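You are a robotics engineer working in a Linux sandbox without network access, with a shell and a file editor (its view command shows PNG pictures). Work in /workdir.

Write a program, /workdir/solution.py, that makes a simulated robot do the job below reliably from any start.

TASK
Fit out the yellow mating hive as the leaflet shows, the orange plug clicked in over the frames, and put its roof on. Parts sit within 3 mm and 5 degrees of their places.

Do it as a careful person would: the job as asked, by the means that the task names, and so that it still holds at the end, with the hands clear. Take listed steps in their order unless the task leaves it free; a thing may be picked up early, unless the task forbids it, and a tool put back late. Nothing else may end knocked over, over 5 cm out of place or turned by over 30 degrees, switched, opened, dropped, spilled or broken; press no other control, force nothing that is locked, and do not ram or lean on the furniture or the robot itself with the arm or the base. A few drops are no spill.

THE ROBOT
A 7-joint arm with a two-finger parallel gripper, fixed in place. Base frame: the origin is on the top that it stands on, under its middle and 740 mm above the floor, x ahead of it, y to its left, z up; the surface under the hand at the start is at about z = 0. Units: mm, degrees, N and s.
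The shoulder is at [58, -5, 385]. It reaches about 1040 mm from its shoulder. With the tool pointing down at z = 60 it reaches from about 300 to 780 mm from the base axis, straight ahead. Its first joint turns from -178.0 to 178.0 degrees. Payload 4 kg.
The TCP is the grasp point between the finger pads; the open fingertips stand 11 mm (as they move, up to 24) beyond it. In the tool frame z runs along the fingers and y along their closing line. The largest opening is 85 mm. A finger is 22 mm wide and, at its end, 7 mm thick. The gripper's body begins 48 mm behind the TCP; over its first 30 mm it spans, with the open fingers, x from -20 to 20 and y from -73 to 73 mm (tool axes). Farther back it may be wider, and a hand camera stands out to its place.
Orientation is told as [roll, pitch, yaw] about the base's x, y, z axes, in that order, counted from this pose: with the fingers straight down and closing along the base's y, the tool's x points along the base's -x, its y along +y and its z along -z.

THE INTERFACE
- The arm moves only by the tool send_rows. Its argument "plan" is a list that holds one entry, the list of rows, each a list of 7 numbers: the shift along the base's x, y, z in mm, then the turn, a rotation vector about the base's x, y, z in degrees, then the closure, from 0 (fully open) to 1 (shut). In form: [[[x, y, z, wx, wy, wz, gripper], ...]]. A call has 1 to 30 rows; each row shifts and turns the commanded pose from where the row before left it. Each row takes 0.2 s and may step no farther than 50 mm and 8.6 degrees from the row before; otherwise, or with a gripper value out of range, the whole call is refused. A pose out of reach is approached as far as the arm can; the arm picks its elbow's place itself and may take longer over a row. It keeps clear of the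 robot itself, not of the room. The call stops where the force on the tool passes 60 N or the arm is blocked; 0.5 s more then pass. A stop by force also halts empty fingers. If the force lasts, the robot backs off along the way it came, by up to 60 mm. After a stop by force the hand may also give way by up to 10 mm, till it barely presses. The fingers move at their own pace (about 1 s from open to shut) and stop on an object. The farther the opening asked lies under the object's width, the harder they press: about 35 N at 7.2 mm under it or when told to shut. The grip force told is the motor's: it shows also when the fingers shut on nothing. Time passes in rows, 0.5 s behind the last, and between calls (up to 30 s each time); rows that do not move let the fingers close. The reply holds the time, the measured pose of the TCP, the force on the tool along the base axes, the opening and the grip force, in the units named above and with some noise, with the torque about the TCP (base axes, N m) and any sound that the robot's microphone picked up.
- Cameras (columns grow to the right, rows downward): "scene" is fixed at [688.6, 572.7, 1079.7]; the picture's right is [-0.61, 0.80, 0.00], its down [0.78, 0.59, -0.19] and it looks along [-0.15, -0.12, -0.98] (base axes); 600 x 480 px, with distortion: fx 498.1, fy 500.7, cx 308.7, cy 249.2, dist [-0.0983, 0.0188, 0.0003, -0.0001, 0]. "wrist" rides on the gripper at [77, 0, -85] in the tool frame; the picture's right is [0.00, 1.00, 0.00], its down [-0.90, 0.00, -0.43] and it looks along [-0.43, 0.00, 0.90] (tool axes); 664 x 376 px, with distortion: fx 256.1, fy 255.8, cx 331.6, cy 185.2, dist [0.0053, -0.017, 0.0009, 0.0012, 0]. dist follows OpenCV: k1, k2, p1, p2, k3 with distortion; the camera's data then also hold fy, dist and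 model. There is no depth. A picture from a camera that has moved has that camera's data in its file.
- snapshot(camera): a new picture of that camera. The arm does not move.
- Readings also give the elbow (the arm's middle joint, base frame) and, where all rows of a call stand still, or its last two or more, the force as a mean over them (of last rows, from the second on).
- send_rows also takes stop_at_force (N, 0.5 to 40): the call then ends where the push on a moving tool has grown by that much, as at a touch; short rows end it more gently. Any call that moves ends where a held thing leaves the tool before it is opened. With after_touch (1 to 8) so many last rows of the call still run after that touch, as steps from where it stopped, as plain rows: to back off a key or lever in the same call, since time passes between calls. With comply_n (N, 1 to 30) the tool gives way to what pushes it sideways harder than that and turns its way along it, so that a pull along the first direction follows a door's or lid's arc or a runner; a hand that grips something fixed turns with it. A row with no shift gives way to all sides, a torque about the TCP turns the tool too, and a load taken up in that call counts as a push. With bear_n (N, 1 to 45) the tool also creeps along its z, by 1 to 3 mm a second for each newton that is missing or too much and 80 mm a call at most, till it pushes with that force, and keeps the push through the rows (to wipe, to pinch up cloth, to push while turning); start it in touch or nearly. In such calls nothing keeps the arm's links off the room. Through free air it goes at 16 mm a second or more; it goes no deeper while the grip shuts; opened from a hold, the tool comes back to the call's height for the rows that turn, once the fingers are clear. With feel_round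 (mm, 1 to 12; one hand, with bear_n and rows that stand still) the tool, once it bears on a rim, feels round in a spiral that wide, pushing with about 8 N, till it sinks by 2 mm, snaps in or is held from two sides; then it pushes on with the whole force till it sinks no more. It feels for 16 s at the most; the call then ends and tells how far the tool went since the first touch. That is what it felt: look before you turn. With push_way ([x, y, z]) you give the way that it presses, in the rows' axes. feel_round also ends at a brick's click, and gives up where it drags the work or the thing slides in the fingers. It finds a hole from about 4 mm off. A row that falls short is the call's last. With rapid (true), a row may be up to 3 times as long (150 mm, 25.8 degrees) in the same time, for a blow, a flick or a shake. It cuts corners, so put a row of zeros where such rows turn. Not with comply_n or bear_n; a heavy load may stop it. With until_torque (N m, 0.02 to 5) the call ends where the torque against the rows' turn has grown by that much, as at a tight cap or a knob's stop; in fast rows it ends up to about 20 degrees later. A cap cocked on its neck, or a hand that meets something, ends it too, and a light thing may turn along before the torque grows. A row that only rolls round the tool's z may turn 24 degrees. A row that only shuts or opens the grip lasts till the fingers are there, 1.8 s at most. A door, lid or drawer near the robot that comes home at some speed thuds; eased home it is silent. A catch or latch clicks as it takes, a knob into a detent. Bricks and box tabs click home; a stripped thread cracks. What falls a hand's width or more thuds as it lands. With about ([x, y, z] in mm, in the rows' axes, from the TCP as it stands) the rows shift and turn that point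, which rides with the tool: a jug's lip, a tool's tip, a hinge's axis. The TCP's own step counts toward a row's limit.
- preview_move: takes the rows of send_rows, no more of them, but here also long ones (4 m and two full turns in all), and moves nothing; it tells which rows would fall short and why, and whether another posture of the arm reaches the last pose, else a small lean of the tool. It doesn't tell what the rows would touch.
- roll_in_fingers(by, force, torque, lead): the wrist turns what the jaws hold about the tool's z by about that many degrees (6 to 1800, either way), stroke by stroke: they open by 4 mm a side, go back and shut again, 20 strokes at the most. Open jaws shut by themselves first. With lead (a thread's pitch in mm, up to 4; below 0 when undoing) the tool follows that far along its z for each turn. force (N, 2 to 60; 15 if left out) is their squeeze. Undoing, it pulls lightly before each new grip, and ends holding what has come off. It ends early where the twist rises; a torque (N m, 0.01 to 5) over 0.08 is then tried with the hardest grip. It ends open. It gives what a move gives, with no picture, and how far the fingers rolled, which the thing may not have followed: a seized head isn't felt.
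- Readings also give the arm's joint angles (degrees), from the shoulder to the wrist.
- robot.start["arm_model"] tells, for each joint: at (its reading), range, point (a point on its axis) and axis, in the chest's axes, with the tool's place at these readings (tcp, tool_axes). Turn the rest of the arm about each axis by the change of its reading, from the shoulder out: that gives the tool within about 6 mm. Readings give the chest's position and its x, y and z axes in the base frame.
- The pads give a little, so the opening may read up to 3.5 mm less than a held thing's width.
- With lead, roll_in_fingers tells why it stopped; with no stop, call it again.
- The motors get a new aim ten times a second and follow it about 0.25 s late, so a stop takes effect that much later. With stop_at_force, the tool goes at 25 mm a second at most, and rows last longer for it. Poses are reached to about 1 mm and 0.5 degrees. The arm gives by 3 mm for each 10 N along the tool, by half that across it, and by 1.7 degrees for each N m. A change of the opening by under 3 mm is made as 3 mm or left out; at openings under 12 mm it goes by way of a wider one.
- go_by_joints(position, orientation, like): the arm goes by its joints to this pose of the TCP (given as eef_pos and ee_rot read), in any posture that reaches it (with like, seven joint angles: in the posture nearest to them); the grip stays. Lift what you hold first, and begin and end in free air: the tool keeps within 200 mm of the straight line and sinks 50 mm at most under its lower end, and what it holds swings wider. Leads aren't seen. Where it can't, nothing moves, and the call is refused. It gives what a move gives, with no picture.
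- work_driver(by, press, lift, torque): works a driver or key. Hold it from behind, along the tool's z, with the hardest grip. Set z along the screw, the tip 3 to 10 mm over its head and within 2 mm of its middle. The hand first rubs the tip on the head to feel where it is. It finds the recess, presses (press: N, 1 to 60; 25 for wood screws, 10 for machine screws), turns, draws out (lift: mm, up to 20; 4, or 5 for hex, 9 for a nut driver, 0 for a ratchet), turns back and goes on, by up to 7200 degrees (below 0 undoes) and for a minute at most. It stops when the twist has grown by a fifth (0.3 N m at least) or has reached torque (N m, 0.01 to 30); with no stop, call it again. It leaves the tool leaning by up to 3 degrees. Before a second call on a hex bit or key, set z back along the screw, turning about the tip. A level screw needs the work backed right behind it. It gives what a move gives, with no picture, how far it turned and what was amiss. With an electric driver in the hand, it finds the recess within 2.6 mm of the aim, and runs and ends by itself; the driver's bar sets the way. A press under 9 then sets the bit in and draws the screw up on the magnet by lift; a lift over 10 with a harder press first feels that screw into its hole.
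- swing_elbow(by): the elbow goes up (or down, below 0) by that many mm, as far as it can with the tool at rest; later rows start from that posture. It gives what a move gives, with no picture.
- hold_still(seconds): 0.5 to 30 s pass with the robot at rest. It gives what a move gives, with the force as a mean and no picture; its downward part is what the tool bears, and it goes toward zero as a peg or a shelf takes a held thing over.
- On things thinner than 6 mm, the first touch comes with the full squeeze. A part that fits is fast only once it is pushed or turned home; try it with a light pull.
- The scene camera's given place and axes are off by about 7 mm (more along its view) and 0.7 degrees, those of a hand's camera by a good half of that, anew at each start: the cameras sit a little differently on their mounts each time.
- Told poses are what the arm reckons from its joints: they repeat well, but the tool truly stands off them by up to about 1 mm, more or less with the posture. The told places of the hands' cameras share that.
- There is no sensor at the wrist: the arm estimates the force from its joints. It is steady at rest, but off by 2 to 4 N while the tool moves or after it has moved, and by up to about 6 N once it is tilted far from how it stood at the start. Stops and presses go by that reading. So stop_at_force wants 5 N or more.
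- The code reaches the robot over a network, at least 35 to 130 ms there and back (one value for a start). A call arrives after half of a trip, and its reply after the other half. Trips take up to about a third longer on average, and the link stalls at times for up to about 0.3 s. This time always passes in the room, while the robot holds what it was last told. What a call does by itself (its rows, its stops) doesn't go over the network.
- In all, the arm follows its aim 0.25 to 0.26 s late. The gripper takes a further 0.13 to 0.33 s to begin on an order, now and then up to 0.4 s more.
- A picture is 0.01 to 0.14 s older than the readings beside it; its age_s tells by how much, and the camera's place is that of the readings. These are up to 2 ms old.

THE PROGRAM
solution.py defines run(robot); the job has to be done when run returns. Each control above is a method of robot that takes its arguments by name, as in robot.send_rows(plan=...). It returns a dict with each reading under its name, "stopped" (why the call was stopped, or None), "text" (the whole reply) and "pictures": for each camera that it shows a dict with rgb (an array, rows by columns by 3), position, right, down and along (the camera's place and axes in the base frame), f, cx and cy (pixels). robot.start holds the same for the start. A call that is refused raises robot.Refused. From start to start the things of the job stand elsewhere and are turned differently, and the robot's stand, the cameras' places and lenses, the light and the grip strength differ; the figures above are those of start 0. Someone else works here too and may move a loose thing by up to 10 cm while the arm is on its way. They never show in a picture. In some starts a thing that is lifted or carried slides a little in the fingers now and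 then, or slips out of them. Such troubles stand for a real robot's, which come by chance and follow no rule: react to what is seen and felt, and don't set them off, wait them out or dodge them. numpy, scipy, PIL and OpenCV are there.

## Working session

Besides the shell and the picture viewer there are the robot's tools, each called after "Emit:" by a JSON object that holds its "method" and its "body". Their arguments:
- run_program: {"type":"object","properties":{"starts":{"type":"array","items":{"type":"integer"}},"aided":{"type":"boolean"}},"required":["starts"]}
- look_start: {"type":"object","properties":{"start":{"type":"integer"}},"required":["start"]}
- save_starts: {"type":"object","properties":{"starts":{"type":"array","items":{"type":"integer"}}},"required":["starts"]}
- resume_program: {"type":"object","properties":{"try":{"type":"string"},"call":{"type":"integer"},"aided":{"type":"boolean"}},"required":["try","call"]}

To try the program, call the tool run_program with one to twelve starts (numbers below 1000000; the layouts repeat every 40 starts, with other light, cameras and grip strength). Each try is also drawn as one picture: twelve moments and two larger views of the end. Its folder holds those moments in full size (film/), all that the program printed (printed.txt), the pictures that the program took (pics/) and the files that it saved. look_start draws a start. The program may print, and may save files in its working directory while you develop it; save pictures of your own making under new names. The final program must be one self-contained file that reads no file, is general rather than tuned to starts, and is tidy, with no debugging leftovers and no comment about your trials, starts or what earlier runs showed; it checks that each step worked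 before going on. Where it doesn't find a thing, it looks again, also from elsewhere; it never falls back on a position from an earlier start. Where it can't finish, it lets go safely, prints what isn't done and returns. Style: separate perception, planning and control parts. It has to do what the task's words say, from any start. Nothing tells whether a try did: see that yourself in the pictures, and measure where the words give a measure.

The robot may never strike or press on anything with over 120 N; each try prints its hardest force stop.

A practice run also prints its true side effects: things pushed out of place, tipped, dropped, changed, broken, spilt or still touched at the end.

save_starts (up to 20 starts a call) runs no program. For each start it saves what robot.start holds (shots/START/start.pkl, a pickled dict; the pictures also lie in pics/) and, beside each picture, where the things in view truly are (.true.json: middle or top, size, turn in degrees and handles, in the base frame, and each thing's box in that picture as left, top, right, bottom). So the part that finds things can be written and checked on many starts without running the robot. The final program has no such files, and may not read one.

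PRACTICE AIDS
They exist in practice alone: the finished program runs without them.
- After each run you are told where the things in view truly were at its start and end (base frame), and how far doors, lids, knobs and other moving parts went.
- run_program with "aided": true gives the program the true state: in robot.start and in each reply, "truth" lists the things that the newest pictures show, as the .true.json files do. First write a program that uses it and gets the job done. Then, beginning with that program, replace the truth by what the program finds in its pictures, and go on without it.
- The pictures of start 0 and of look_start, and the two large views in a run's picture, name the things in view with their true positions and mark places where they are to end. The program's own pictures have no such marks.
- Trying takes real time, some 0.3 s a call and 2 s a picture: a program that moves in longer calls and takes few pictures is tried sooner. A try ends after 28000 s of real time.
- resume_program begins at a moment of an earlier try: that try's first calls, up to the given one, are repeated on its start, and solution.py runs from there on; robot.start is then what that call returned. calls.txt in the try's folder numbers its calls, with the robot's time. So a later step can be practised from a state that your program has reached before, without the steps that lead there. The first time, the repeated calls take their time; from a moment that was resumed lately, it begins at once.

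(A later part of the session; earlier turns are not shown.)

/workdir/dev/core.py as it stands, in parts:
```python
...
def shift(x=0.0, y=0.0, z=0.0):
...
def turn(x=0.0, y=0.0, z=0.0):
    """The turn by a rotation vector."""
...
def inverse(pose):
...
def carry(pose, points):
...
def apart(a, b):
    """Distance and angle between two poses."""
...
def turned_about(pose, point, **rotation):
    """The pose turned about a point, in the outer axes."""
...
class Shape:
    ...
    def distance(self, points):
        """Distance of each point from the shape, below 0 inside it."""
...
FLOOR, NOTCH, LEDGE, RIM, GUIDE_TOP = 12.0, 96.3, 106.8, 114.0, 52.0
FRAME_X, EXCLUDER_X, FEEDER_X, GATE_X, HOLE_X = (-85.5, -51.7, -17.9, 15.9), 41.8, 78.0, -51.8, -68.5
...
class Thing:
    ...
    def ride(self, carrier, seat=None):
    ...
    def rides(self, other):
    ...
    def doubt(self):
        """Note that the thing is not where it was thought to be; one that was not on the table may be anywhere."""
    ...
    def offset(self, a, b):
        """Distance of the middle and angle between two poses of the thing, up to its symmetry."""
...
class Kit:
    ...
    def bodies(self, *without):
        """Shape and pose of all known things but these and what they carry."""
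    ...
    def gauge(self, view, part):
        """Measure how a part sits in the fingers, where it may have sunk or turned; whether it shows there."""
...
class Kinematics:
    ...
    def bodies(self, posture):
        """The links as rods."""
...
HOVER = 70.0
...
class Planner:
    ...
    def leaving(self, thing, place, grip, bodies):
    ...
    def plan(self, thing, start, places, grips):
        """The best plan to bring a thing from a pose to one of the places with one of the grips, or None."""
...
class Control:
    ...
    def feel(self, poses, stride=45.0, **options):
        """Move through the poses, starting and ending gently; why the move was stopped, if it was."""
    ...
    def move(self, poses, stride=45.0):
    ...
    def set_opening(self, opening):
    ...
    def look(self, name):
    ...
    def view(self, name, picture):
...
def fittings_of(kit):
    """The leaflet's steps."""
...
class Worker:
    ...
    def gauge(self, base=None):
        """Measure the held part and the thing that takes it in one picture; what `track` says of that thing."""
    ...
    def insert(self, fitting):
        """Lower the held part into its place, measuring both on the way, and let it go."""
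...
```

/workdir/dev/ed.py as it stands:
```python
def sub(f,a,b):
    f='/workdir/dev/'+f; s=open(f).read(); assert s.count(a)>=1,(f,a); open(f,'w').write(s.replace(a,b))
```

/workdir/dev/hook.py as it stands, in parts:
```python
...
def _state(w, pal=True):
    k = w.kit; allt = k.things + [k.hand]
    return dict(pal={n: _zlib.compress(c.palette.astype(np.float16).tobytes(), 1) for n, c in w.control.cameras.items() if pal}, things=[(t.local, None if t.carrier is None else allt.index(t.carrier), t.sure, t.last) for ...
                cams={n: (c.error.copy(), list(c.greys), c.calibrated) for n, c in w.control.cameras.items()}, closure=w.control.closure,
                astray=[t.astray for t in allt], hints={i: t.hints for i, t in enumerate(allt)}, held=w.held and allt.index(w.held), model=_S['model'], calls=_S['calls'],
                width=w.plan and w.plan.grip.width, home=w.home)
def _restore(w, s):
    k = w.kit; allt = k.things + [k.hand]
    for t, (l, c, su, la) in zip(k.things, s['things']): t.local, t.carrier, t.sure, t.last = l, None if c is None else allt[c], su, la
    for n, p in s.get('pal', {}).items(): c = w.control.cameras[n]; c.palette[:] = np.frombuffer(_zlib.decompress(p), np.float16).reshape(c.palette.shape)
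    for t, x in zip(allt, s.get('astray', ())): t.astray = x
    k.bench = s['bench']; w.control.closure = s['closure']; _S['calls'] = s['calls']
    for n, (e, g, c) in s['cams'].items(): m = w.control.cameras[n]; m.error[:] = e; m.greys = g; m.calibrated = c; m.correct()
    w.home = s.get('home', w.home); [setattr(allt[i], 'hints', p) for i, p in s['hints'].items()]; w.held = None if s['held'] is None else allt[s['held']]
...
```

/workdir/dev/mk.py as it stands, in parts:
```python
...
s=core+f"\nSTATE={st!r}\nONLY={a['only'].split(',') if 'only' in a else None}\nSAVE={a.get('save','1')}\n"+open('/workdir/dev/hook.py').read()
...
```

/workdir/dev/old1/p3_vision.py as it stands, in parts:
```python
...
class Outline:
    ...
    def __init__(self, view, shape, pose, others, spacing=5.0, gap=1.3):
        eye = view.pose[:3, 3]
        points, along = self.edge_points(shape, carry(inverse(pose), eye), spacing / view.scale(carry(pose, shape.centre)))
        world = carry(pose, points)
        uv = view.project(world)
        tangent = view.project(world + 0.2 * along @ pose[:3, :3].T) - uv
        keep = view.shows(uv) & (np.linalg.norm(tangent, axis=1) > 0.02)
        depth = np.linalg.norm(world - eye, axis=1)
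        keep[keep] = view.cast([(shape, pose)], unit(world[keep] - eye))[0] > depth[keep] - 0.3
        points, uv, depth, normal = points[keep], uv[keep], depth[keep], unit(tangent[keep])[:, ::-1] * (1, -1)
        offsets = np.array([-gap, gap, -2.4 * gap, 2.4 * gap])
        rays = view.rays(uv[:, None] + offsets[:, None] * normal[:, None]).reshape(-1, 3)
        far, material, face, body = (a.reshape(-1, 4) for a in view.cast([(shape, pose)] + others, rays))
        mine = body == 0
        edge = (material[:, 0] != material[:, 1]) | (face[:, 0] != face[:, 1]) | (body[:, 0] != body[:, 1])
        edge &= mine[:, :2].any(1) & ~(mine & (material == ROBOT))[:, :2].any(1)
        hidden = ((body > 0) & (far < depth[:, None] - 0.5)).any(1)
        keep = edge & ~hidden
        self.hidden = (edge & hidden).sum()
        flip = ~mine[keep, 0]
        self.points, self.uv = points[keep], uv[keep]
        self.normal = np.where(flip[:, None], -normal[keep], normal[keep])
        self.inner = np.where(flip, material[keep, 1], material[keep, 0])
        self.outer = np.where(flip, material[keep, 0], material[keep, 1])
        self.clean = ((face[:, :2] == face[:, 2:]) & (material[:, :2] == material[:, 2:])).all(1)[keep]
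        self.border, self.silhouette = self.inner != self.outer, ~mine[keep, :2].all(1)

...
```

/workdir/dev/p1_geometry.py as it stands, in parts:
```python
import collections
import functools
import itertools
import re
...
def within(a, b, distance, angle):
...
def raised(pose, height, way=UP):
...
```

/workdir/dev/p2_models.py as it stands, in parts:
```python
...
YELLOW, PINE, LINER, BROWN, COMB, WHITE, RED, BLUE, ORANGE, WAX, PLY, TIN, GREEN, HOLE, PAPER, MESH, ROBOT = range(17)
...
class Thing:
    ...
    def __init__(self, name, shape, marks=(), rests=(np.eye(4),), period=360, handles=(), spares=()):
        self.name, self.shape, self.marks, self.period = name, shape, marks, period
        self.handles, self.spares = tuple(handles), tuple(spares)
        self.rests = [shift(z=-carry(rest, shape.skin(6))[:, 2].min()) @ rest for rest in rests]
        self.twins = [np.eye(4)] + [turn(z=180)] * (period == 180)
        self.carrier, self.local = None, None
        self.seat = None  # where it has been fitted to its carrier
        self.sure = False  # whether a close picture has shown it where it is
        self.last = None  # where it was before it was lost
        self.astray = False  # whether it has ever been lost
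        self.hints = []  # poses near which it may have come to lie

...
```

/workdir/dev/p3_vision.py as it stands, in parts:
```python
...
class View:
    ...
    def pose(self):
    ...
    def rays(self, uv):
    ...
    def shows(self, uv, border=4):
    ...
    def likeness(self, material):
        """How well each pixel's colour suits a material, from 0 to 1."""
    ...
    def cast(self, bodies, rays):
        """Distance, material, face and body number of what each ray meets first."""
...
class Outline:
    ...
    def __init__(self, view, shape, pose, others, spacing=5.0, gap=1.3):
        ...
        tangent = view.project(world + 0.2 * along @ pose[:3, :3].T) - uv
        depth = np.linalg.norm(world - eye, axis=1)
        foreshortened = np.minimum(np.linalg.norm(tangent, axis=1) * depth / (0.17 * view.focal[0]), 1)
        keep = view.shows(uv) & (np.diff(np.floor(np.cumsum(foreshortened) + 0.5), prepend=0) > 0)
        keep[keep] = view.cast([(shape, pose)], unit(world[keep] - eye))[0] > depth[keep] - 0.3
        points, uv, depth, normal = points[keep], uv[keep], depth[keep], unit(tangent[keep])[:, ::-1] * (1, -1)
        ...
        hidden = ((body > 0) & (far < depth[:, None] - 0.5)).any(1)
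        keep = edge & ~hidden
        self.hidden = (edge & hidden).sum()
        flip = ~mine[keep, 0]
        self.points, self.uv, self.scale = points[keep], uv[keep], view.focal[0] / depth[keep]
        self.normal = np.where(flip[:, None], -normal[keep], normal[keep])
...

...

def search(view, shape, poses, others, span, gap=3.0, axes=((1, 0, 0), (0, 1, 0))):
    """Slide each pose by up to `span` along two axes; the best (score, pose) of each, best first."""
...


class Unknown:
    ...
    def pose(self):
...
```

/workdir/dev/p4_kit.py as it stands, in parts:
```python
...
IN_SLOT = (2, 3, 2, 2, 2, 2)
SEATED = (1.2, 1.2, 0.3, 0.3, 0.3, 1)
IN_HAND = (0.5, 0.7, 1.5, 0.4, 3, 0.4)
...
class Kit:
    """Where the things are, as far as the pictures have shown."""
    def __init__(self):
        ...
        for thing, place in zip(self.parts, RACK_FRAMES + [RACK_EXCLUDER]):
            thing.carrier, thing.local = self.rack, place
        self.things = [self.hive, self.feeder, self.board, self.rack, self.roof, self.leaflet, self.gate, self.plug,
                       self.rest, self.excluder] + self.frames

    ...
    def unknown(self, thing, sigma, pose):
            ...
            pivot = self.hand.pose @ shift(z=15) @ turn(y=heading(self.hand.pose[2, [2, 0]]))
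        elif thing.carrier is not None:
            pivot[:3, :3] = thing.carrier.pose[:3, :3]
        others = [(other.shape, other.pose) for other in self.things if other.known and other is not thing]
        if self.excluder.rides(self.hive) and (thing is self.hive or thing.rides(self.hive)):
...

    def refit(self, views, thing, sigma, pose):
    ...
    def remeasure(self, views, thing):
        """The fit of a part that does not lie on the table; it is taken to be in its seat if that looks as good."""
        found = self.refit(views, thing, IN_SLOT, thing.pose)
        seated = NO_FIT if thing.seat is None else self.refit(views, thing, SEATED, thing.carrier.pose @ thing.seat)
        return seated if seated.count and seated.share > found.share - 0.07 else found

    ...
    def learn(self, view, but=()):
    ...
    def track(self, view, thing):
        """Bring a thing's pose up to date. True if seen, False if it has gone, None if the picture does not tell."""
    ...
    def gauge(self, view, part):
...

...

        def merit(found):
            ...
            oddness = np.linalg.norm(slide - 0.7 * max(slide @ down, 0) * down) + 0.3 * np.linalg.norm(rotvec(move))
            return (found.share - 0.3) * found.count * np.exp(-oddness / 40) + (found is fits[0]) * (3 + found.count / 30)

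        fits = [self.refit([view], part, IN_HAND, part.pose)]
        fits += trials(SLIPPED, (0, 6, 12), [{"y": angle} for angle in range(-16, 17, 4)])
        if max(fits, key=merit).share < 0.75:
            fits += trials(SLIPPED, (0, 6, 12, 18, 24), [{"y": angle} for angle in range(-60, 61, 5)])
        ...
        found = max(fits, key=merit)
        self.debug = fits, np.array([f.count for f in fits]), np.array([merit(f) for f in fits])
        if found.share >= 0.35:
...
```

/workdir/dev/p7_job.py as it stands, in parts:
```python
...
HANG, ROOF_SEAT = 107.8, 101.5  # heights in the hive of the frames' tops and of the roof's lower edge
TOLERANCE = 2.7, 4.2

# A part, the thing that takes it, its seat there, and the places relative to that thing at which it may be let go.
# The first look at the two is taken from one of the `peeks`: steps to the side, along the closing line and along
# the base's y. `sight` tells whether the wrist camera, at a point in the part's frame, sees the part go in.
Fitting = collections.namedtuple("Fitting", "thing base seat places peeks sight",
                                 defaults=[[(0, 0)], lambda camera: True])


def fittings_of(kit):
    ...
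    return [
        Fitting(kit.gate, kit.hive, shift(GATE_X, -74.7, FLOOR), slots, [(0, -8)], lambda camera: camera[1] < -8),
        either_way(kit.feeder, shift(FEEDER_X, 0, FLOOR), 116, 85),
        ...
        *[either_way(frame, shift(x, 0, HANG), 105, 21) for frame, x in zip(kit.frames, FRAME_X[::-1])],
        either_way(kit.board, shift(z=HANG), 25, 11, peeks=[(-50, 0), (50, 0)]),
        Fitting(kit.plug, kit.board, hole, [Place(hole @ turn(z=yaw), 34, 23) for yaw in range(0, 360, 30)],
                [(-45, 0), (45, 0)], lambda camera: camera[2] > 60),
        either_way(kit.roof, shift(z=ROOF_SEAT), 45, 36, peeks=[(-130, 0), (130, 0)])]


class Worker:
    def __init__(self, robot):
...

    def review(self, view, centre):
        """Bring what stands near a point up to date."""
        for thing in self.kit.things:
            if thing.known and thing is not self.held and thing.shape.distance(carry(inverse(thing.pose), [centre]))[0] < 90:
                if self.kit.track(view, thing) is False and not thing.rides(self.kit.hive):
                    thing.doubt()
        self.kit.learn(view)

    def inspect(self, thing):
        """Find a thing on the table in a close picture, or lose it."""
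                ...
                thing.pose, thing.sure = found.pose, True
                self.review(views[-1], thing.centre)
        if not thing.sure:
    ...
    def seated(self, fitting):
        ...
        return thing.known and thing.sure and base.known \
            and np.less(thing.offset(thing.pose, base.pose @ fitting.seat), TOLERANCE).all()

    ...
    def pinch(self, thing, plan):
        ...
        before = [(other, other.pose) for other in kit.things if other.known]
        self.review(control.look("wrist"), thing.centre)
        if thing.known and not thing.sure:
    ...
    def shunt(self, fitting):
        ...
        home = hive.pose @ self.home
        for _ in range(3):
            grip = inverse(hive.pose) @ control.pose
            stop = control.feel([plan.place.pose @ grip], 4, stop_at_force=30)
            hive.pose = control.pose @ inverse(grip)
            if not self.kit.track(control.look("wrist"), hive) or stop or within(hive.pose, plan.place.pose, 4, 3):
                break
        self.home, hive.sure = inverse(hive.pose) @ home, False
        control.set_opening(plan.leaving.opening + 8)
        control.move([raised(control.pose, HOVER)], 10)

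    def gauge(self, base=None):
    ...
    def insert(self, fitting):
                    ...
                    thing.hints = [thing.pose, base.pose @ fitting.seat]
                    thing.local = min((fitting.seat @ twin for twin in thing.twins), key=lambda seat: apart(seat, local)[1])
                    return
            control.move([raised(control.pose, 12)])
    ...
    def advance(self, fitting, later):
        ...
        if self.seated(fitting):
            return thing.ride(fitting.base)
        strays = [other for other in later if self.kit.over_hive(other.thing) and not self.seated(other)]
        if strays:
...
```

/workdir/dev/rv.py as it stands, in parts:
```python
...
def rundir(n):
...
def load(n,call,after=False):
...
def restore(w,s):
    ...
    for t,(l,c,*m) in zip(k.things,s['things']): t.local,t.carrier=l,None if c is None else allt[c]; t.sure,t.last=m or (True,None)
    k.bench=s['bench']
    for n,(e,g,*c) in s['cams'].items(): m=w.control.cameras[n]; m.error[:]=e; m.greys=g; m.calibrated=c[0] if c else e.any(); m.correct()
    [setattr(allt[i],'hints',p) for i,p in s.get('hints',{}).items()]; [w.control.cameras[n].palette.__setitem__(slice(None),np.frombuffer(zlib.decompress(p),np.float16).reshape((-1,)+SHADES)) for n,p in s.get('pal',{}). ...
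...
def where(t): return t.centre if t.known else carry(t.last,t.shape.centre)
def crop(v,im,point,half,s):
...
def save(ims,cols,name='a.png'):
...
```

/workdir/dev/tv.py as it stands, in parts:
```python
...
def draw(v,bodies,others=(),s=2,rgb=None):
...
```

```bash
cd /workdir/dev; export OMP_NUM_THREADS=1; python - <<'EOF'
from ed import sub
sub('p3_vision.py','''def search(view,''','''def uncovered(view, shape, pose, material):
    """How many pixels have the colour of a material though the shape would not show there."""
    rows, columns = np.nonzero(cv2.erode(view.likeness(material), np.ones((3, 3)))[::2, ::2] > 0.5)
    return 4 * np.isinf(view.cast([(shape, pose)], view.rays(2.0 * np.c_[columns, rows]))[0]).sum()


def search(view,''')
sub('p4_kit.py','''            return (found.share - 0.3) * found.count * np.exp(-oddness / 40) + (found is fits[0]) * (3 + found.count / 30)
''','''            left_over = uncovered(view, part.shape, found.pose, RED) if part is self.gate else 0
            return found.share + 0.05 * (found is fits[0]) - oddness / 100 - 3 / (found.count + 1) - left_over / 500
''')
sub('p4_kit.py','''        self.debug = fits, np.array([f.count for f in fits]),''','''        self.debug = fits, np.array([uncovered(view, part.shape, f.pose, RED) for f in fits]),''')
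sub('p4_kit.py','''        elif thing.carrier is not None:
            pivot[:3, :3] = thing.carrier.pose[:3, :3]
''','''        elif thing.carrier is self.rack:
            pivot = pose @ shift(z=8 - thing.seat[2, 3])
        elif thing.carrier is not None:
            pivot[:3, :3] = thing.carrier.pose[:3, :3]
''')
sub('p4_kit.py','''            thing.carrier, thing.local = self.rack, place
''','''            thing.carrier, thing.local, thing.seat = self.rack, place, place
''')
sub('p4_kit.py','''        found = self.refit(views, thing, IN_SLOT, thing.pose)
        seated =''','''        if thing.carrier is self.rack:
            slot, foot = self.rack.pose @ thing.seat, (0, 0, 8 - thing.seat[2, 3])
            leaning = [self.refit(views, thing, IN_RACK, slot @ turned_about(np.eye(4), foot, y=lean))
                       for lean in (0, -6, 6, -12, 12)]
            return max(leaning, key=lambda found: found.share + 0.15 * (found is leaning[0]))
        found = self.refit(views, thing, IN_SLOT, thing.pose)
        seated =''')
sub('p4_kit.py','''SEATED =''','''IN_RACK = (0.2, 3, 1, 0.5, 2, 1)
SEATED =''')
sub('p2_models.py','# where it has been fitted to its carrier','# its slot in its carrier')
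sub('rv.py',"    k.bench=s['bench']","    k.bench=s['bench']\n    for t,x in zip(k.things,s.get('seats',[t.seat if t.carrier is k.rack else None for t in k.things])): t.seat=x")
sub('hook.py',"astray=[t.astray for t in allt],","astray=[t.astray for t in allt], seats=[t.seat for t in allt],")
sub('hook.py',"    for t, x in zip(allt, s.get('astray', ())): t.astray = x\n","    for t, x in zip(allt, s.get('astray', ())): t.astray = x\n    for t, x in zip(allt, s.get('seats', [t.seat if t.carrier is k.rack else None for t in allt])): t.seat = x\n")
EOF
python mk.py; python t31.py 19.17 16.2 14.4 16.31 > /tmp/g1.txt 2>&1 & python t31.py 19.31 16.38 16.17 14.2 > /tmp/g2.txt 2>&1; wait; cat /tmp/g1.txt /tmp/g2.txt > /tmp/g.txt; wc -l /tmp/g.txt; grep -v "pick 0" /tmp/g.txt | head -70; echo; grep "pick 0" /tmp/g.txt | awk '{for(i=1;i<NF;i++) if($i=="new" && $(i+1)>2.8) print}'
```

```text
211 /tmp/g.txt
19.17 88 gate True old 6.3 first 6.3 new 1.3 pick 3 sh 0.89/0.90 su 340/0 0.3s
19.17 93 gate True old 6.7 first 6.7 new 0.6 pick 2 sh 0.90/0.92 su 336/0 0.3s
19.17 99 gate True old 5.8 first 5.7 new 0.9 pick 2 sh 0.83/0.91 su 308/72 0.3s
19.17 106 gate True old 5.9 first 5.9 new 1.0 pick 1 sh 0.82/0.91 su 316/84 0.3s
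19.17 223 gate True old 0.5 first 0.3 new 3.7 pick 10 sh 0.70/0.79 su 0/16 1.0s
19.17 229 gate True old 0.8 first 0.8 new 4.4 pick 1 sh 0.83/0.84 su 124/12 0.2s
19.17 236 gate True old 1.3 first 1.1 new 6.0 pick 3 sh 0.81/0.87 su 112/32 0.2s
19.17 540 frame 4 True old 3.3 first 3.3 new 3.2 pick 1 sh 0.66/0.75 su 4/4 0.3s
16.2 490 plug True old 2.3 first 1.6 new 3.0 pick 5 sh 0.83/0.91 su 16/16 0.3s
16.2 499 plug True old 3.1 first 3.0 new 2.4 pick 6 sh 0.70/0.81 su 128/128 0.3s
14.4 72 gate True old 0.8 first 0.9 new 2.9 pick 2 sh 0.87/0.91 su 44/12 0.3s
14.4 78 gate True old 0.7 first 0.7 new 2.5 pick 7 sh 0.87/0.91 su 28/0 0.3s
19.31 231 frame 1 True old 1.5 first 1.5 new 1.2 pick 5 sh 0.85/0.93 su 892/892 0.2s
19.31 394 crown board True old 4.7 first 3.1 new 0.3 pick 1 sh 0.60/0.78 su 0/0 0.6s
19.31 401 crown board True old 1.2 first 5.1 new 0.8 pick 5 sh 0.57/0.83 su 0/0 0.6s
19.31 454 plug True old 1.4 first 1.4 new 1.9 pick 8 sh 0.61/0.73 su 228/228 1.1s
19.31 516 roof True old 25.5 first 7.8 new 0.8 pick 2 sh 0.24/0.74 su 84/84 1.5s
19.31 532 roof True old 1.0 first 25.2 new 16.1 pick 1 sh 0.42/0.60 su 60/60 1.8s
16.38 55 gate True old 0.4 first 0.4 new 0.3 pick 4 sh 0.95/0.96 su 328/292 0.2s
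16.38 172 excluder True old 10.0 first 9.9 new 0.3 pick 19 sh 0.73/0.92 su 72/72 1.0s
16.38 179 excluder True old 10.3 first 10.2 new 1.3 pick 18 sh 0.58/0.92 su 88/88 1.1s
16.38 186 excluder True old 8.7 first 8.8 new 9.5 pick 1 sh 0.64/0.75 su 84/84 0.3s
16.38 193 excluder True old 10.2 first 10.4 new 1.0 pick 17 sh 0.68/0.94 su 96/96 1.1s
16.38 200 excluder True old 8.4 first 8.4 new 2.3 pick 17 sh 0.71/0.92 su 92/92 1.0s
16.17 63 gate True old 1.9 first 2.0 new 2.0 pick 7 sh 0.75/0.92 su 140/0 0.2s
16.17 266 gate True old 2.0 first 2.0 new 3.6 pick 6 sh 0.89/0.81 su 208/64 0.2s
16.17 273 gate True old 2.2 first 2.1 new 1.1 pick 1 sh 0.89/0.88 su 136/20 0.2s
16.17 464 gate True old 2.2 first 2.2 new 1.2 pick 1 sh 0.89/0.90 su 132/80 0.3s
14.2 68 gate True old 0.5 first 1.8 new 0.6 pick 6 sh 0.74/0.85 su 20/12 0.3s

19.17 546 frame 4 True old 3.1 first 3.0 new 3.0 pick 0 sh 0.88/0.88 su 4508/4508 0.2s
16.2 153 excluder True old 9.9 first 9.9 new 9.9 pick 0 sh 0.90/0.90 su 804/804 0.2s
16.2 159 excluder True old 9.7 first 9.7 new 9.7 pick 0 sh 0.89/0.89 su 2536/2536 0.2s
16.2 166 excluder True old 4.9 first 4.9 new 4.9 pick 0 sh 0.90/0.90 su 3540/3540 0.2s
16.2 234 frame 3 True old 2.9 first 2.9 new 2.9 pick 0 sh 0.93/0.93 su 1956/1956 0.2s
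16.2 506 plug True old 3.9 first 3.6 new 3.6 pick 0 sh 0.88/0.88 su 108/108 0.4s
19.31 115 gate True old 3.5 first 3.6 new 3.6 pick 0 sh 0.83/0.83 su 0/0 0.3s
19.31 121 gate True old 3.3 first 3.2 new 3.2 pick 0 sh 0.89/0.89 su 0/0 0.2s
19.31 523 roof True old 25.5 first 25.6 new 25.6 pick 0 sh 0.51/0.51 su 60/60 1.8s
19.31 526 roof True old 25.0 first 25.0 new 25.0 pick 0 sh 0.49/0.49 su 60/60 1.8s
16.38 208 excluder True old 8.7 first 8.7 new 8.7 pick 0 sh 0.90/0.90 su 0/0 0.2s
16.17 260 gate True old 2.9 first 2.9 new 2.9 pick 0 sh 0.90/0.90 su 4/4 0.2s
```

```bash
cd /workdir/dev; export OMP_NUM_THREADS=1; cat > t32.py <<'EOF'
from rv import *
import sys
ims=[]
for a in sys.argv[1:]:
    run,c=a.split(':'); w,v=load(run,c); k=w.kit; p=w.held
    cam=(inverse(p.pose)@v.pose)[:3,3]
    k.gauge(v,p); fits,su,me=k.debug; print(a,cam.round(),(inverse(p.pose)@v.pose)[:3,3].round())
    top=carry(p.pose,(0,-5,70))
    for P in (None,fits[0].pose,p.pose):
        im=draw(v,[] if P is None else [(p.shape,P)],k.bodies(p),s=3); im=crop(v,im,top,70,3)[90:330].copy(); cv2.putText(im,a,(4,14),0,.5,(0,255,255),1); ims.append(im)
save(ims,3)
EOF
python t32.py 19.17:223 19.17:229 14.4:72 16.17:266 19.31:115
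```

```text
19.17:223 [  1.  -9. 195.] [  0.   0. 197.]
19.17:229 [  1.  -9. 195.] [  0.   2. 196.]
14.4:72 [ -0.  -9. 200.] [ -0.   0. 200.]
16.17:266 [  1.  -8. 196.] [  1.   3. 195.]
19.31:115 [  0. -33. 212.] [  0. -36. 211.]
```

View /workdir/view/a.png

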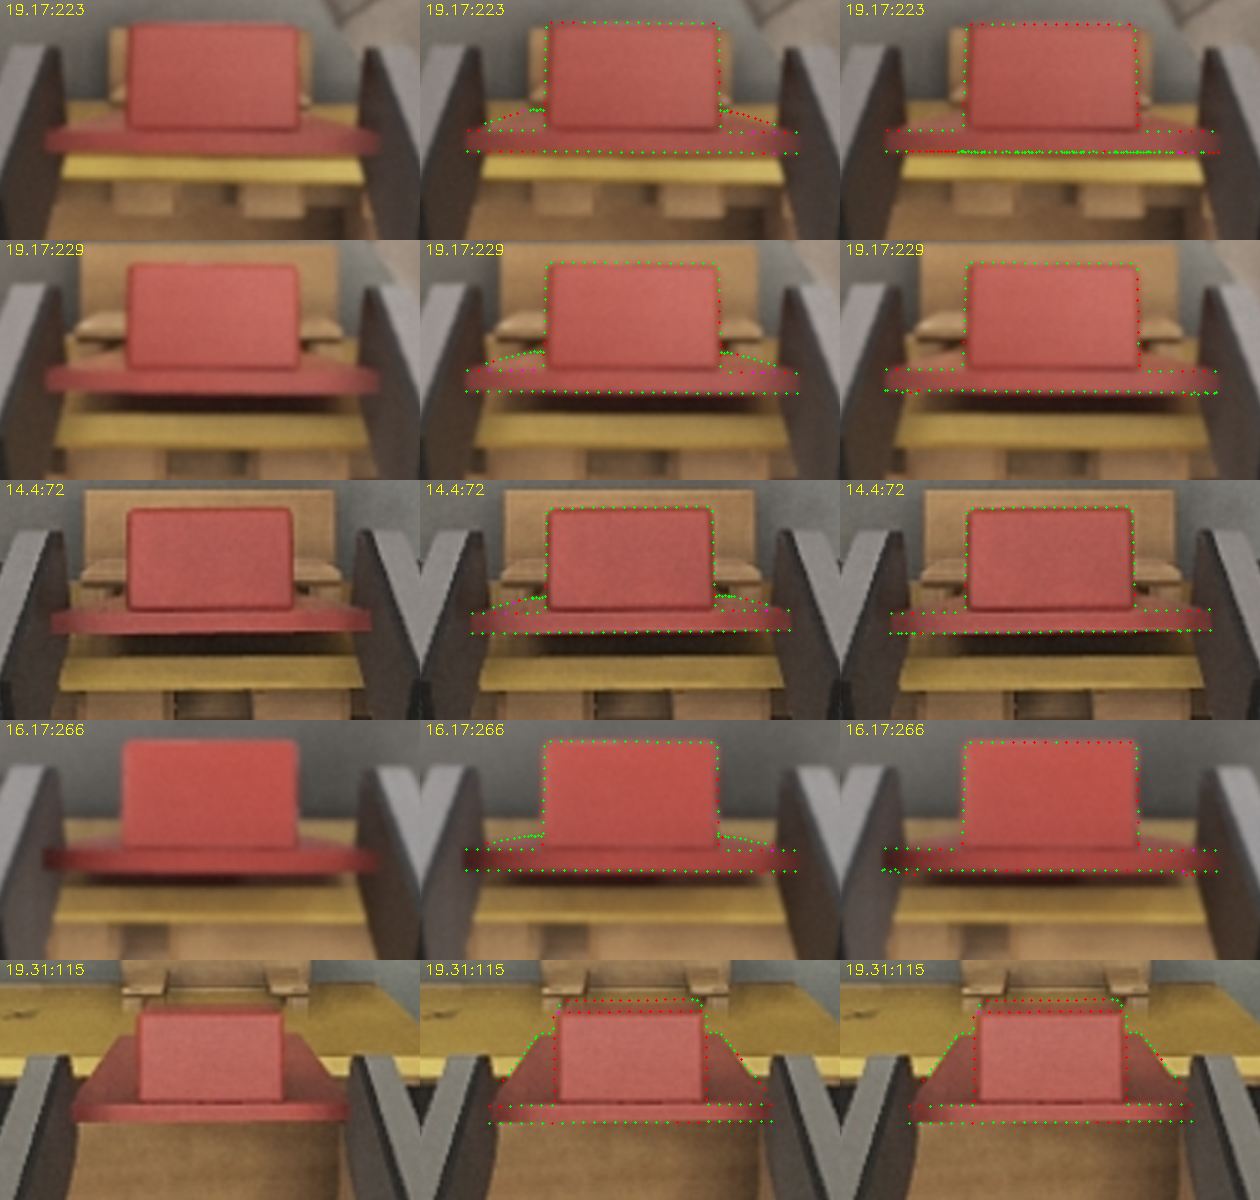

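```bash
cd /workdir/dev; export OMP_NUM_THREADS=1; python - <<'EOF'
from ed import sub
sub('p3_vision.py','''        depth = np.linalg.norm(world - eye, axis=1)
        foreshortened = np.minimum(np.linalg.norm(tangent, axis=1) * depth / (0.17 * view.focal[0]), 1)
        keep = view.shows(uv) & (np.diff(np.floor(np.cumsum(foreshortened) + 0.5), prepend=0) > 0)
''','''        keep = view.shows(uv) & (np.linalg.norm(tangent, axis=1) > 0.02)
        depth = np.linalg.norm(world - eye, axis=1)
''')
sub('p3_vision.py','''        keep = edge & ~hidden
        self.hidden = (edge & hidden).sum()
        flip = ~mine[keep, 0]
''','''        # Of points that crowd together on the same edge in the picture, one is enough.
        cells = np.c_[uv // (0.7 * spacing), np.round(normal * np.where(mine[:, :1], 1, -1)),
                      material[:, 0] != material[:, 1], edge, hidden]
        edge &= np.isin(np.arange(len(uv)), np.unique(cells @ 9.0 ** np.array([9, 5, 4, 3, 2, 1, 0]), True)[1])
        keep = edge & ~hidden
        self.hidden = (edge & hidden).sum()
        flip = ~mine[keep, 0]
''')
sub('p4_kit.py','''            left_over = uncovered(view, part.shape, found.pose, RED) if part is self.gate else 0
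            return found.share + 0.05 * (found is fits[0]) - oddness / 100 - 3 / (found.count + 1) - left_over / 500
''','''            left_over = uncovered(view, part.shape, found.pose, RED) if part is self.gate else 0
            return found.share + 0.07 * (found is fits[0]) - oddness / 100 - 3 / (found.count + 1) - left_over / 1500
''')
EOF
python mk.py; python t31.py 19.17 16.2 14.4 16.31 > /tmp/g1.txt 2>&1 & python t31.py 19.31 16.38 16.17 14.2 > /tmp/g2.txt 2>&1; wait; cat /tmp/g1.txt /tmp/g2.txt > /tmp/g.txt; wc -l /tmp/g.txt; grep -v "pick 0" /tmp/g.txt | head -70; echo; grep "pick 0" /tmp/g.txt | awk '{for(i=1;i<NF;i++) if($i=="new" && $(i+1)>2.8) print}'
```

```text
211 /tmp/g.txt
19.17 88 gate True old 6.3 first 6.3 new 1.2 pick 1 sh 0.84/0.91 su 340/0 0.3s
19.17 93 gate True old 6.7 first 6.7 new 0.7 pick 2 sh 0.85/0.93 su 336/0 0.3s
19.17 99 gate True old 5.8 first 5.7 new 0.8 pick 2 sh 0.82/0.92 su 324/76 0.3s
19.17 106 gate True old 5.9 first 5.9 new 2.9 pick 4 sh 0.83/0.91 su 316/108 0.3s
19.17 236 gate True old 1.3 first 1.3 new 6.0 pick 3 sh 0.81/0.87 su 96/28 0.2s
19.17 540 frame 4 True old 3.3 first 3.3 new 1.4 pick 18 sh 0.66/0.77 su 4/4 1.2s
16.2 490 plug True old 2.3 first 1.5 new 3.1 pick 5 sh 0.83/0.91 su 16/16 0.3s
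16.2 499 plug True old 3.1 first 3.1 new 2.3 pick 8 sh 0.70/0.81 su 128/128 0.3s
16.31 286 frame 2 True old 1.5 first 1.4 new 2.4 pick 3 sh 0.82/0.93 su 2544/2544 0.2s
19.31 394 crown board True old 4.7 first 3.0 new 0.3 pick 2 sh 0.61/0.77 su 0/0 0.7s
19.31 401 crown board True old 1.2 first 4.7 new 0.3 pick 2 sh 0.58/0.78 su 0/0 0.6s
19.31 454 plug True old 1.4 first 1.4 new 6.4 pick 18 sh 0.64/0.82 su 228/228 1.1s
19.31 498 roof True old 1.0 first 1.0 new 1.2 pick 7 sh 0.81/0.89 su 12/12 0.4s
19.31 516 roof True old 25.5 first 9.7 new 1.1 pick 2 sh 0.24/0.73 su 84/84 1.7s
19.31 532 roof True old 1.0 first 25.3 new 1.9 pick 2 sh 0.43/0.82 su 60/60 0.6s
16.38 179 excluder True old 10.3 first 10.3 new 0.9 pick 18 sh 0.60/0.93 su 88/88 1.1s
16.38 186 excluder True old 8.7 first 8.8 new 9.5 pick 2 sh 0.62/0.76 su 84/84 0.3s
16.38 193 excluder True old 10.2 first 10.3 new 2.1 pick 18 sh 0.68/0.92 su 96/96 1.0s
16.38 200 excluder True old 8.4 first 8.4 new 3.8 pick 17 sh 0.71/0.90 su 92/92 1.0s
14.2 68 gate True old 0.5 first 1.6 new 0.6 pick 6 sh 0.72/0.84 su 20/12 0.2s

19.17 546 frame 4 True old 3.1 first 3.0 new 3.0 pick 0 sh 0.89/0.89 su 4508/4508 0.3s
16.2 153 excluder True old 9.9 first 9.9 new 9.9 pick 0 sh 0.87/0.87 su 804/804 0.2s
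16.2 159 excluder True old 9.7 first 9.7 new 9.7 pick 0 sh 0.90/0.90 su 2536/2536 0.2s
16.2 166 excluder True old 4.9 first 4.9 new 4.9 pick 0 sh 0.91/0.91 su 3540/3540 0.2s
16.2 234 frame 3 True old 2.9 first 2.9 new 2.9 pick 0 sh 0.93/0.93 su 1956/1956 0.2s
16.2 506 plug True old 3.9 first 3.6 new 3.6 pick 0 sh 0.88/0.88 su 108/108 0.3s
19.31 115 gate True old 3.5 first 3.4 new 3.4 pick 0 sh 0.85/0.85 su 0/0 0.2s
19.31 121 gate True old 3.3 first 3.2 new 3.2 pick 0 sh 0.90/0.90 su 0/0 0.3s
19.31 523 roof True old 25.5 first 25.6 new 25.6 pick 0 sh 0.52/0.52 su 60/60 1.9s
19.31 526 roof True old 25.0 first 25.0 new 25.0 pick 0 sh 0.51/0.51 su 60/60 1.9s
16.38 172 excluder True old 10.0 first 10.0 new 10.0 pick 0 sh 0.76/0.76 su 72/72 0.3s
16.38 208 excluder True old 8.7 first 8.7 new 8.7 pick 0 sh 0.87/0.87 su 0/0 0.2s
16.17 260 gate True old 2.9 first 2.9 new 2.9 pick 0 sh 0.87/0.87 su 4/4 0.2s
```

```bash
cd /workdir/dev; export OMP_NUM_THREADS=1; python - <<'EOF'
from ed import sub
sub('p4_kit.py','0.07 * (found is fits[0]) - oddness / 100','0.09 * (found is fits[0]) - oddness / 80')
sub('p4_kit.py','if max(fits, key=merit).share < 0.75:','if max(fits, key=merit).share < 0.78:')
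EOF
python mk.py
cat > t33.py <<'EOF'
# replay tracking of riders in all wrist pictures of aided runs
from rv import *
import sys,re,collections
st=collections.defaultdict(list)
last={}
R=Kit.remeasure
def rm(s,v,t): last['f']=R(s,v,t); return last['f']
Kit.remeasure=rm
for run in sys.argv[1:]:
    d=rundir(run)
    for f in sorted(glob.glob(d+'/v*.pkl')):
        c=int(f[-7:-4]); w,v=load(run,c); k=w.kit
        if v.tool is None or not v.camera.calibrated or not k.hive.known: continue
        if w.held: k.gauge(v,w.held)
        fs=fittings_of(k)
        for ft in fs:
            t=ft.thing
            if t.carrier is ft.base:
                seats=[x.seat@tw for x in fs if x.thing.shape is t.shape for tw in t.twins]
                t.seat=min(seats,key=lambda s:sum(apart(s,t.local)))
        for t in [k.hive,k.rack,k.board]+[p for p in k.parts if p is not k.board]:
            if not t.known or t is w.held or t.rides(k.hand): continue
            if t.carrier is None and t not in (k.hive,k.rack): continue
            if np.linalg.norm(t.centre-v.pose[:3,3])>330: continue
            last['f']=None; r=k.track(v,t); F=last['f']
            if F is None or F.count<25: continue
            tr=[np.array(x['centre']) for x in (v.truth or []) if x['name'].split()[-1] in t.name.split() and 'rest' not in x['name']]
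            e=min([np.linalg.norm(x-t.centre) for x in tr],default=-1)
            off=t.offset(t.local,t.seat) if t.seat is not None else (0,0)
            st[t.name.split()[0],t.carrier.name].append((F.share,e if e<30 else np.nan,*off))
            if F.share<0.55 or off[0]>2.5 or off[1]>4: print(run,c,t.name,t.carrier.name,r,'sh %.2f n %d err %.1f off %.1f %.1f'%(F.share,F.count,e,*off))
for k,x in st.items(): x=np.array(x); print(k,len(x),'share',np.percentile(x[:,0],[5,50]),'err',np.nanpercentile(x[:,1],[50,95]),'off',np.percentile(x[:,2],[50,95]),np.percentile(x[:,3],[50,95]))
EOF
python t33.py 19.17 14.4 > /tmp/g1.txt 2>&1 & python t33.py 19.31 16.2 > /tmp/g2.txt 2>&1; wait; cat /tmp/g1.txt /tmp/g2.txt | cut -c1-150 | head -90
```

```text
19.17 17 frame 2 rack True sh 0.52 n 125 err 2.5 off 1.9 0.3
19.17 17 frame 3 rack None sh 0.45 n 143 err 1.9 off 0.0 0.0
19.17 44 frame 3 rack None sh 0.43 n 175 err 2.2 off 0.0 0.0
19.17 110 gate hive None sh 0.41 n 43 err 59.1 off 0.0 0.0
19.17 114 gate hive False sh 0.23 n 55 err 61.2 off 2.9 1.9
19.17 118 gate hive False sh 0.09 n 39 err 60.4 off 2.9 1.9
19.17 124 gate hive False sh 0.27 n 59 err 61.0 off 2.9 1.9
19.17 135 gate hive False sh 0.16 n 62 err 64.6 off 2.9 1.9
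19.17 148 gate hive False sh 0.02 n 121 err 65.2 off 2.9 1.9
19.17 177 frame 1 rack True sh 0.54 n 163 err 1.4 off 1.0 0.8
19.17 191 frame 3 rack None sh 0.35 n 185 err 1.2 off 0.0 0.0
19.17 191 frame 4 rack True sh 0.53 n 139 err 2.2 off 0.7 0.1
19.17 203 frame 3 rack True sh 0.59 n 241 err 2.2 off 2.7 1.1
19.17 203 frame 4 rack None sh 0.43 n 99 err 1.1 off 0.0 0.0
19.17 209 frame 4 rack True sh 0.47 n 106 err 4.3 off 3.8 1.1
19.17 394 gate hive True sh 0.84 n 128 err 3.4 off 3.7 1.0
19.17 504 frame 2 hive True sh 0.94 n 147 err 4.2 off 4.5 4.8
19.17 504 frame 4 hive True sh 0.96 n 142 err 4.6 off 4.6 5.7
19.17 517 frame 4 hive True sh 0.54 n 95 err 1.0 off 0.1 0.2
19.17 521 frame 2 hive True sh 0.76 n 115 err 2.5 off 3.2 3.2
19.17 521 frame 4 hive True sh 0.91 n 145 err 5.4 off 5.7 5.1
19.17 540 frame 3 hive True sh 0.95 n 159 err 4.0 off 3.1 4.9
19.17 557 frame 3 hive True sh 0.90 n 167 err 4.0 off 3.4 5.1
19.17 660 crown board hive True sh 0.85 n 524 err 3.0 off 2.9 0.4
19.17 666 gate hive True sh 0.75 n 70 err 3.0 off 2.6 3.2
14.4 17 frame 3 rack True sh 0.66 n 25 err 4.9 off 5.1 6.8
14.4 88 frame 3 rack True sh 0.54 n 71 err 2.0 off 0.7 0.9
14.4 93 frame 3 rack True sh 0.95 n 162 err 2.2 off 2.7 1.9
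14.4 93 frame 4 rack True sh 0.88 n 182 err 2.1 off 4.3 2.0
14.4 151 gate hive True sh 0.82 n 136 err 1.8 off 2.5 1.0
14.4 188 gate hive True sh 0.77 n 85 err 1.0 off 3.2 0.3
14.4 188 feeder hive True sh 0.91 n 75 err 0.9 off 2.6 0.2
14.4 194 gate hive True sh 0.87 n 89 err 4.0 off 4.8 1.4
14.4 198 gate hive True sh 0.85 n 60 err 1.4 off 3.3 0.2
14.4 198 feeder hive True sh 0.93 n 82 err 1.1 off 2.6 0.3
14.4 225 gate hive True sh 0.76 n 76 err 1.1 off 3.3 0.5
14.4 262 gate hive True sh 0.80 n 66 err 1.2 off 3.1 0.2
14.4 269 gate hive True sh 0.84 n 72 err 2.2 off 2.5 3.6
14.4 305 gate hive True sh 0.82 n 83 err 2.4 off 3.1 2.5
('frame', 'rack') 95 share [0.51 0.8 ] err [1.37 2.78] off [0.61 2.4 ] [0.43 1.53]
('excluder', 'rack') 11 share [0.6 0.8] err [1.72 5.44] off [0.65 1.49] [0.78 1.28]
('gate', 'hive') 68 share [0.24 0.78] err [0.88 2.88] off [1.9  3.23] [0.34 3.  ]
('feeder', 'hive') 58 share [0.84 0.93] err [1.19 1.71] off [0.73 2.4 ] [0.36 0.48]
('excluder', 'hive') 52 share [0.71 0.9 ] err [1.21 2.5 ] off [0.73 1.64] [0.1  0.46]
('frame', 'hive') 118 share [0.63 0.87] err [0.99 2.81] off [0.66 2.53] [0.14 3.1 ]
('crown', 'hive') 21 share [0.79 0.87] err [1.28 2.14] off [1.17 2.44] [0.16 0.41]
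('plug', 'crown board') 8 share [0.58 0.7 ] err [1.43 2.73] off [0.98 1.73] [0.06 1.15]
('roof', 'hive') 2 share [0.95 0.96] err [1.33 1.99] off [0.42 0.46] [0.2  0.24]
19.31 100 frame 1 rack True sh 0.59 n 149 err 3.3 off 3.0 0.8
19.31 100 frame 2 rack True sh 0.64 n 180 err 4.7 off 3.9 0.3
19.31 282 gate hive True sh 0.87 n 117 err 3.6 off 3.3 2.0
19.31 357 gate hive True sh 0.89 n 113 err 2.4 off 2.9 1.0
16.2 17 frame 4 rack True sh 0.86 n 183 err 4.7 off 3.6 1.1
16.2 21 frame 3 rack True sh 0.66 n 193 err 2.3 off 3.0 1.7
16.2 21 frame 4 rack None sh 0.45 n 60 err 2.0 off 0.0 0.0
16.2 96 frame 2 rack True sh 0.47 n 236 err 2.3 off 2.5 2.4
16.2 153 gate hive True sh 0.85 n 81 err 1.2 off 2.6 0.2
16.2 166 gate hive True sh 0.82 n 159 err 1.8 off 2.8 0.8
16.2 190 gate hive True sh 0.79 n 51 err 1.1 off 2.8 0.1
16.2 196 gate hive True sh 0.78 n 85 err 1.1 off 3.3 0.1
16.2 203 gate hive True sh 0.75 n 85 err 3.7 off 4.8 1.9
16.2 207 gate hive True sh 0.85 n 55 err 1.1 off 2.6 0.1
16.2 234 gate hive True sh 0.84 n 72 err 0.9 off 3.1 0.3
16.2 241 gate hive True sh 0.81 n 86 err 2.5 off 3.4 2.6
16.2 245 gate hive True sh 0.85 n 59 err 1.2 off 3.4 0.5
16.2 301 gate hive True sh 0.89 n 55 err 2.8 off 2.2 4.2
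('frame', 'rack') 68 share [0.59 0.83] err [1.09 3.2 ] off [0.76 2.81] [0.56 2.12]
('excluder', 'rack') 5 share [0.63 0.7 ] err [1.17 1.84] off [0.41 1.68] [0.46 0.84]
('gate', 'hive') 47 share [0.75 0.83] err [1.28 2.68] off [1.98 3.37] [0.22 2.82]
('feeder', 'hive') 51 share [0.69 0.93] err [0.72 1.55] off [1.42 1.79] [0.18 0.33]
('excluder', 'hive') 41 share [0.75 0.91] err [1.28 1.91] off [0.96 1.83] [0.11 1.54]
('frame', 'hive') 75 share [0.69 0.89] err [0.85 1.96] off [0.63 1.72] [0.23 1.28]
('crown', 'hive') 17 share [0.87 0.95] err [0.74 1.39] off [0.89 1.68] [0.15 0.44]
('plug', 'crown board') 5 share [0.79 0.81] err [1.03 2.18] off [0.34 1.29] [0.04 0.08]
('roof', 'hive') 2 share [0.86 0.9 ] err [0.73 0.84] off [0.23 0.26] [0.17 0.21]
```

```bash
cd /workdir/dev; export OMP_NUM_THREADS=1; grep -h -E "track gate W True" ../runs/01[469]_start*/log.txt | grep local | sed -E 's/ +/ /g; s/\[ /[/g' | sed -E 's/.*sh ([0-9.]+) n ([0-9.]+).*local \[([^]]*)\].*/\1 \2 \3/' | awk '$1>0.7' | cut -c1-60 | head -24; python - <<'EOF'
import glob,pickle,numpy as np,sys
sys.path.insert(0,'/workdir/dev')
from rv import *
for run in ['19.17','19.31','16.2','14.4']:
    d=rundir(run); out={}
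    for f in sorted(glob.glob(d+'/v*.pkl')):
        r=pickle.load(open(f,'rb')); t=r.get('truth') or []
        h=[x for x in t if x['name'].endswith('mating hive')]
        if not h: continue
        P=shift(*h[0]['centre'])@turn(z=h[0]['yaw'])@shift(0,15,-57)
        for x in t:
            c=carry(inverse(P),x['centre'])
            if abs(c[0])<110 and abs(c[1])<95 and c[2]<140 and 'mating' not in x['name']: out[x['name'].split()[-1]+(str(int(round((c[0]+85)/34))) if 'frame' in x['name'] else '')]=c.round(1).tolist()+[round((x['yaw']-h[0]['yaw']+90)%180-90,1)]
    print(run,out)
EOF
```

```text
0.84 90.0 -51.5 -73.5 12.2 2.5 0.9 0.2
0.83 82.0 -52.6 -73.7 12.5 2.4 0.1 0.1
0.86 82.0 -52.3 -73.8 12.3 2.1 -0.1 0.1
0.73 65.0 -50.5 -76.2 11.3 -0.1 -1.4 1.4
0.87 84.0 -52.2 -74.8 11.9 1.3 0.2 0.3
0.84 68.0 -52.1 -75.1 12.1 0.9 0.2 -0.1
0.90 115.0 -52.5 -75.3 12. 0.9 0.2 0. 
0.83 60.0 -51.4 -73.7 12. 2.1 -0.7 -0. 
0.81 63.0 -51.8 -75.6 10.7 0.3 0.8 0.3
19.17 {'gate': [-52.7, -85.6, 52.0, 0.0], 'feeder': [77.2, -0.9, 57.0, 0.0], 'excluder': [43.1, 1.5, 60.0, 0.0], 'frame3': [15.7, 0.7, 65.0, 0.0], 'frame2': [-17.7, 1.0, 65.0, 0.0], 'frame1': [-52.4, -0.6, 65.0, 0.0], 'frame0': [-86.6, 0.7, 65.0, 0.0], 'board': [1.2, -1.0, 120.0, 0.0], 'plug': [-68.7, -1.1, 113.0, -19.0], 'roof': [0.2, -0.9, 133.0, 0.0]}
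19.31 {'gate': [-50.6, -85.1, 52.0, 0.0], 'feeder': [78.9, -1.2, 57.0, 1.0], 'excluder': [43.0, 1.6, 60.0, 0.0], 'frame3': [16.7, 0.3, 65.0, 0.0], 'frame2': [-17.5, -0.1, 65.0, 0.0], 'frame1': [-51.8, -0.5, 65.0, 0.0], 'frame0': [-85.0, -1.0, 65.0, 1.0], 'board': [0.5, -1.0, 120.0, 0.0], 'plug': [-67.9, -0.8, 113.0, 31.0], 'roof': [0.4, -2.0, 133.0, 0.0]}
16.2 {'gate': [-52.8, -84.9, 52.0, 0.0], 'feeder': [78.8, -1.6, 57.0, 0.0], 'excluder': [42.7, 0.7, 60.0, 0.0], 'frame3': [16.7, 0.3, 65.0, -1.0], 'frame2': [-17.3, 0.7, 65.0, 0.0], 'frame1': [-51.3, 0.1, 65.0, 0.0], 'frame0': [-85.3, -0.5, 65.0, 0.0], 'board': [-0.3, 1.0, 120.0, 0.0], 'plug': [-69.3, 1.8, 113.0, 60.0], 'roof': [-1.2, -1.0, 133.0, -1.0]}
14.4 {'gate': [-52.6, -84.9, 52.0, 0.0], 'feeder': [80.5, -0.2, 57.0, 0.0], 'excluder': [42.5, -0.5, 60.0, 0.0], 'frame3': [15.5, 0.5, 65.0, 0.0], 'frame2': [-17.5, 0.4, 65.0, 0.0], 'frame1': [-51.6, 0.2, 65.0, 0.0], 'frame0': [-85.6, 0.0, 65.0, 0.0], 'board': [0.4, 1.0, 120.0, 0.0], 'plug': [-68.6, 0.6, 113.0, 14.0], 'roof': [-0.6, 2.0, 133.0, 0.0]}
```

```bash
cd /workdir/dev; export OMP_NUM_THREADS=1; python - <<'EOF'
from ed import sub
sub('p4_kit.py','seated.share > found.share - 0.07','seated.share > min(found.share - 0.07, 0.75)')
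sub('p7_job.py','''TOLERANCE = 2.7, 4.2
''','')
sub('p7_job.py','''sees the part go in.
Fitting = collections.namedtuple("Fitting", "thing base seat places peeks sight",
                                 defaults=[[(0, 0)], lambda camera: True])''','''sees the part go in.
# `leeway` is how far off the part may seem: most seats hold their parts more closely than a picture can tell.
Fitting = collections.namedtuple("Fitting", "thing base seat places peeks sight leeway",
                                 defaults=[[(0, 0)], lambda camera: True, 4.0])''')
sub('p7_job.py','shift(GATE_X, -74.7, FLOOR), slots','shift(GATE_X, -74.5, FLOOR) @ turn(x=1.2), slots')
sub('p7_job.py','peeks=[(-50, 0), (50, 0)]),','peeks=[(-50, 0), (50, 0)], leeway=3.2),')
sub('p7_job.py','peeks=[(-130, 0), (130, 0)])]','peeks=[(-130, 0), (130, 0)], leeway=2.5)]')
sub('p7_job.py','base.pose @ fitting.seat), TOLERANCE).all()','base.pose @ fitting.seat), (fitting.leeway, 4.8)).all()')
sub('p7_job.py','''                    thing.local = min((fitting.seat @ twin for twin in thing.twins), key=lambda seat: apart(seat, local)[1])
''','''                    thing.local = thing.seat = nearest_seat(fitting)
''')
sub('p7_job.py','''            return thing.ride(fitting.base)
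''','''            return thing.ride(fitting.base, nearest_seat(fitting))
''')
sub('p7_job.py','''class Worker:''','''def nearest_seat(fitting):
    """Of the ways in which a part can sit in its seat, the one that is nearest to how it is turned."""
    seats = [fitting.seat @ twin for twin in fitting.thing.twins]
    return min(seats, key=lambda seat: apart(fitting.base.pose @ seat, fitting.thing.pose)[1])


class Worker:''')
sub('p7_job.py','''        """Bring what stands near a point up to date."""
        for thing in self.kit.things:
            if thing.known and thing is not self.held and thing.shape.distance(carry(inverse(thing.pose), [centre]))[0] < 90:
                if self.kit.track(view, thing) is False and not thing.rides(self.kit.hive):
                    thing.doubt()
        self.kit.learn(view)
''','''        """Bring a thing up to date, and what stands near it, but for the parts that have been fitted."""
        kit, centre = self.kit, target.centre
        for thing in kit.things:
            near = thing.known and thing.shape.distance(carry(inverse(thing.pose), [centre]))[0] < 90
            if near and (thing is target or not thing.rides(kit.hive)) and kit.track(view, thing) is False:
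                thing.doubt()
        kit.learn(view)
''')
sub('p7_job.py','def review(self, view, centre):','def review(self, view, target):')
sub('p7_job.py','self.review(views[-1], thing.centre)','self.review(views[-1], thing)')
sub('p7_job.py','self.review(control.look("wrist"), thing.centre)','self.review(control.look("wrist"), thing)')
sub('p7_job.py','''        for _ in range(3):
            grip = inverse(hive.pose) @ control.pose
            stop = control.feel([plan.place.pose @ grip], 4, stop_at_force=30)
            hive.pose = control.pose @ inverse(grip)
            if not self.kit.track(control.look("wrist"), hive) or stop or within(hive.pose, plan.place.pose, 4, 3):
                break
        self.home, hive.sure = inverse(hive.pose) @ home, False
        control.set_opening(plan.leaving.opening + 8)
        control.move([raised(control.pose, HOVER)], 10)
''','''        with contextlib.suppress(Dropped):
            for _ in range(3):
                grip = inverse(hive.pose) @ control.pose
                lag = shift(*(control.aim - control.pose)[:2, 3])
                stop = control.feel([lag @ plan.place.pose @ grip], 4, stop_at_force=30)
                hive.pose = control.pose @ inverse(grip)
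                if not self.kit.track(control.look("wrist"), hive) or stop or within(hive.pose, plan.place.pose, 3, 3):
                    break
        control.set_opening(plan.leaving.opening + 8)
        control.aim = control.pose
        control.move([raised(control.pose, HOVER)], 10)
        hive.sure = False
        self.inspect(hive)
        self.home = inverse(hive.pose if hive.known else hive.last) @ home
''')
sub('p1_geometry.py','import collections\n','import collections\nimport contextlib\n')
EOF
grep -n "sure" p7_job.py | head -30
```

```text
113:        return kit.hive.sure
147:        while len(views) < 2 and not thing.sure and thing.levelled(thing.pose) is not None:
152:                thing.pose, thing.sure = found.pose, True
154:        if not thing.sure:
164:                    other.sure = False
192:        """Make sure of where a part is, and of what is round it."""
197:            if needed and other.known and not other.sure:
207:        return thing.known and thing.sure and base.known \
211:        """Measure parts that should be in their seats, looking from elsewhere where they do not seem to be."""
215:            fitting.thing.sure = False
226:            if not fitting.thing.sure:
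239:        if thing.known and not thing.sure:
241:        if not thing.sure or not all(other.known and within(other.pose, pose, 8, 6) for other, pose in before):
282:        hive.sure = False
287:        """Measure the held part and the thing that takes it in one picture; what `track` says of that thing."""
301:        self.held.sure, self.held = False, None
```

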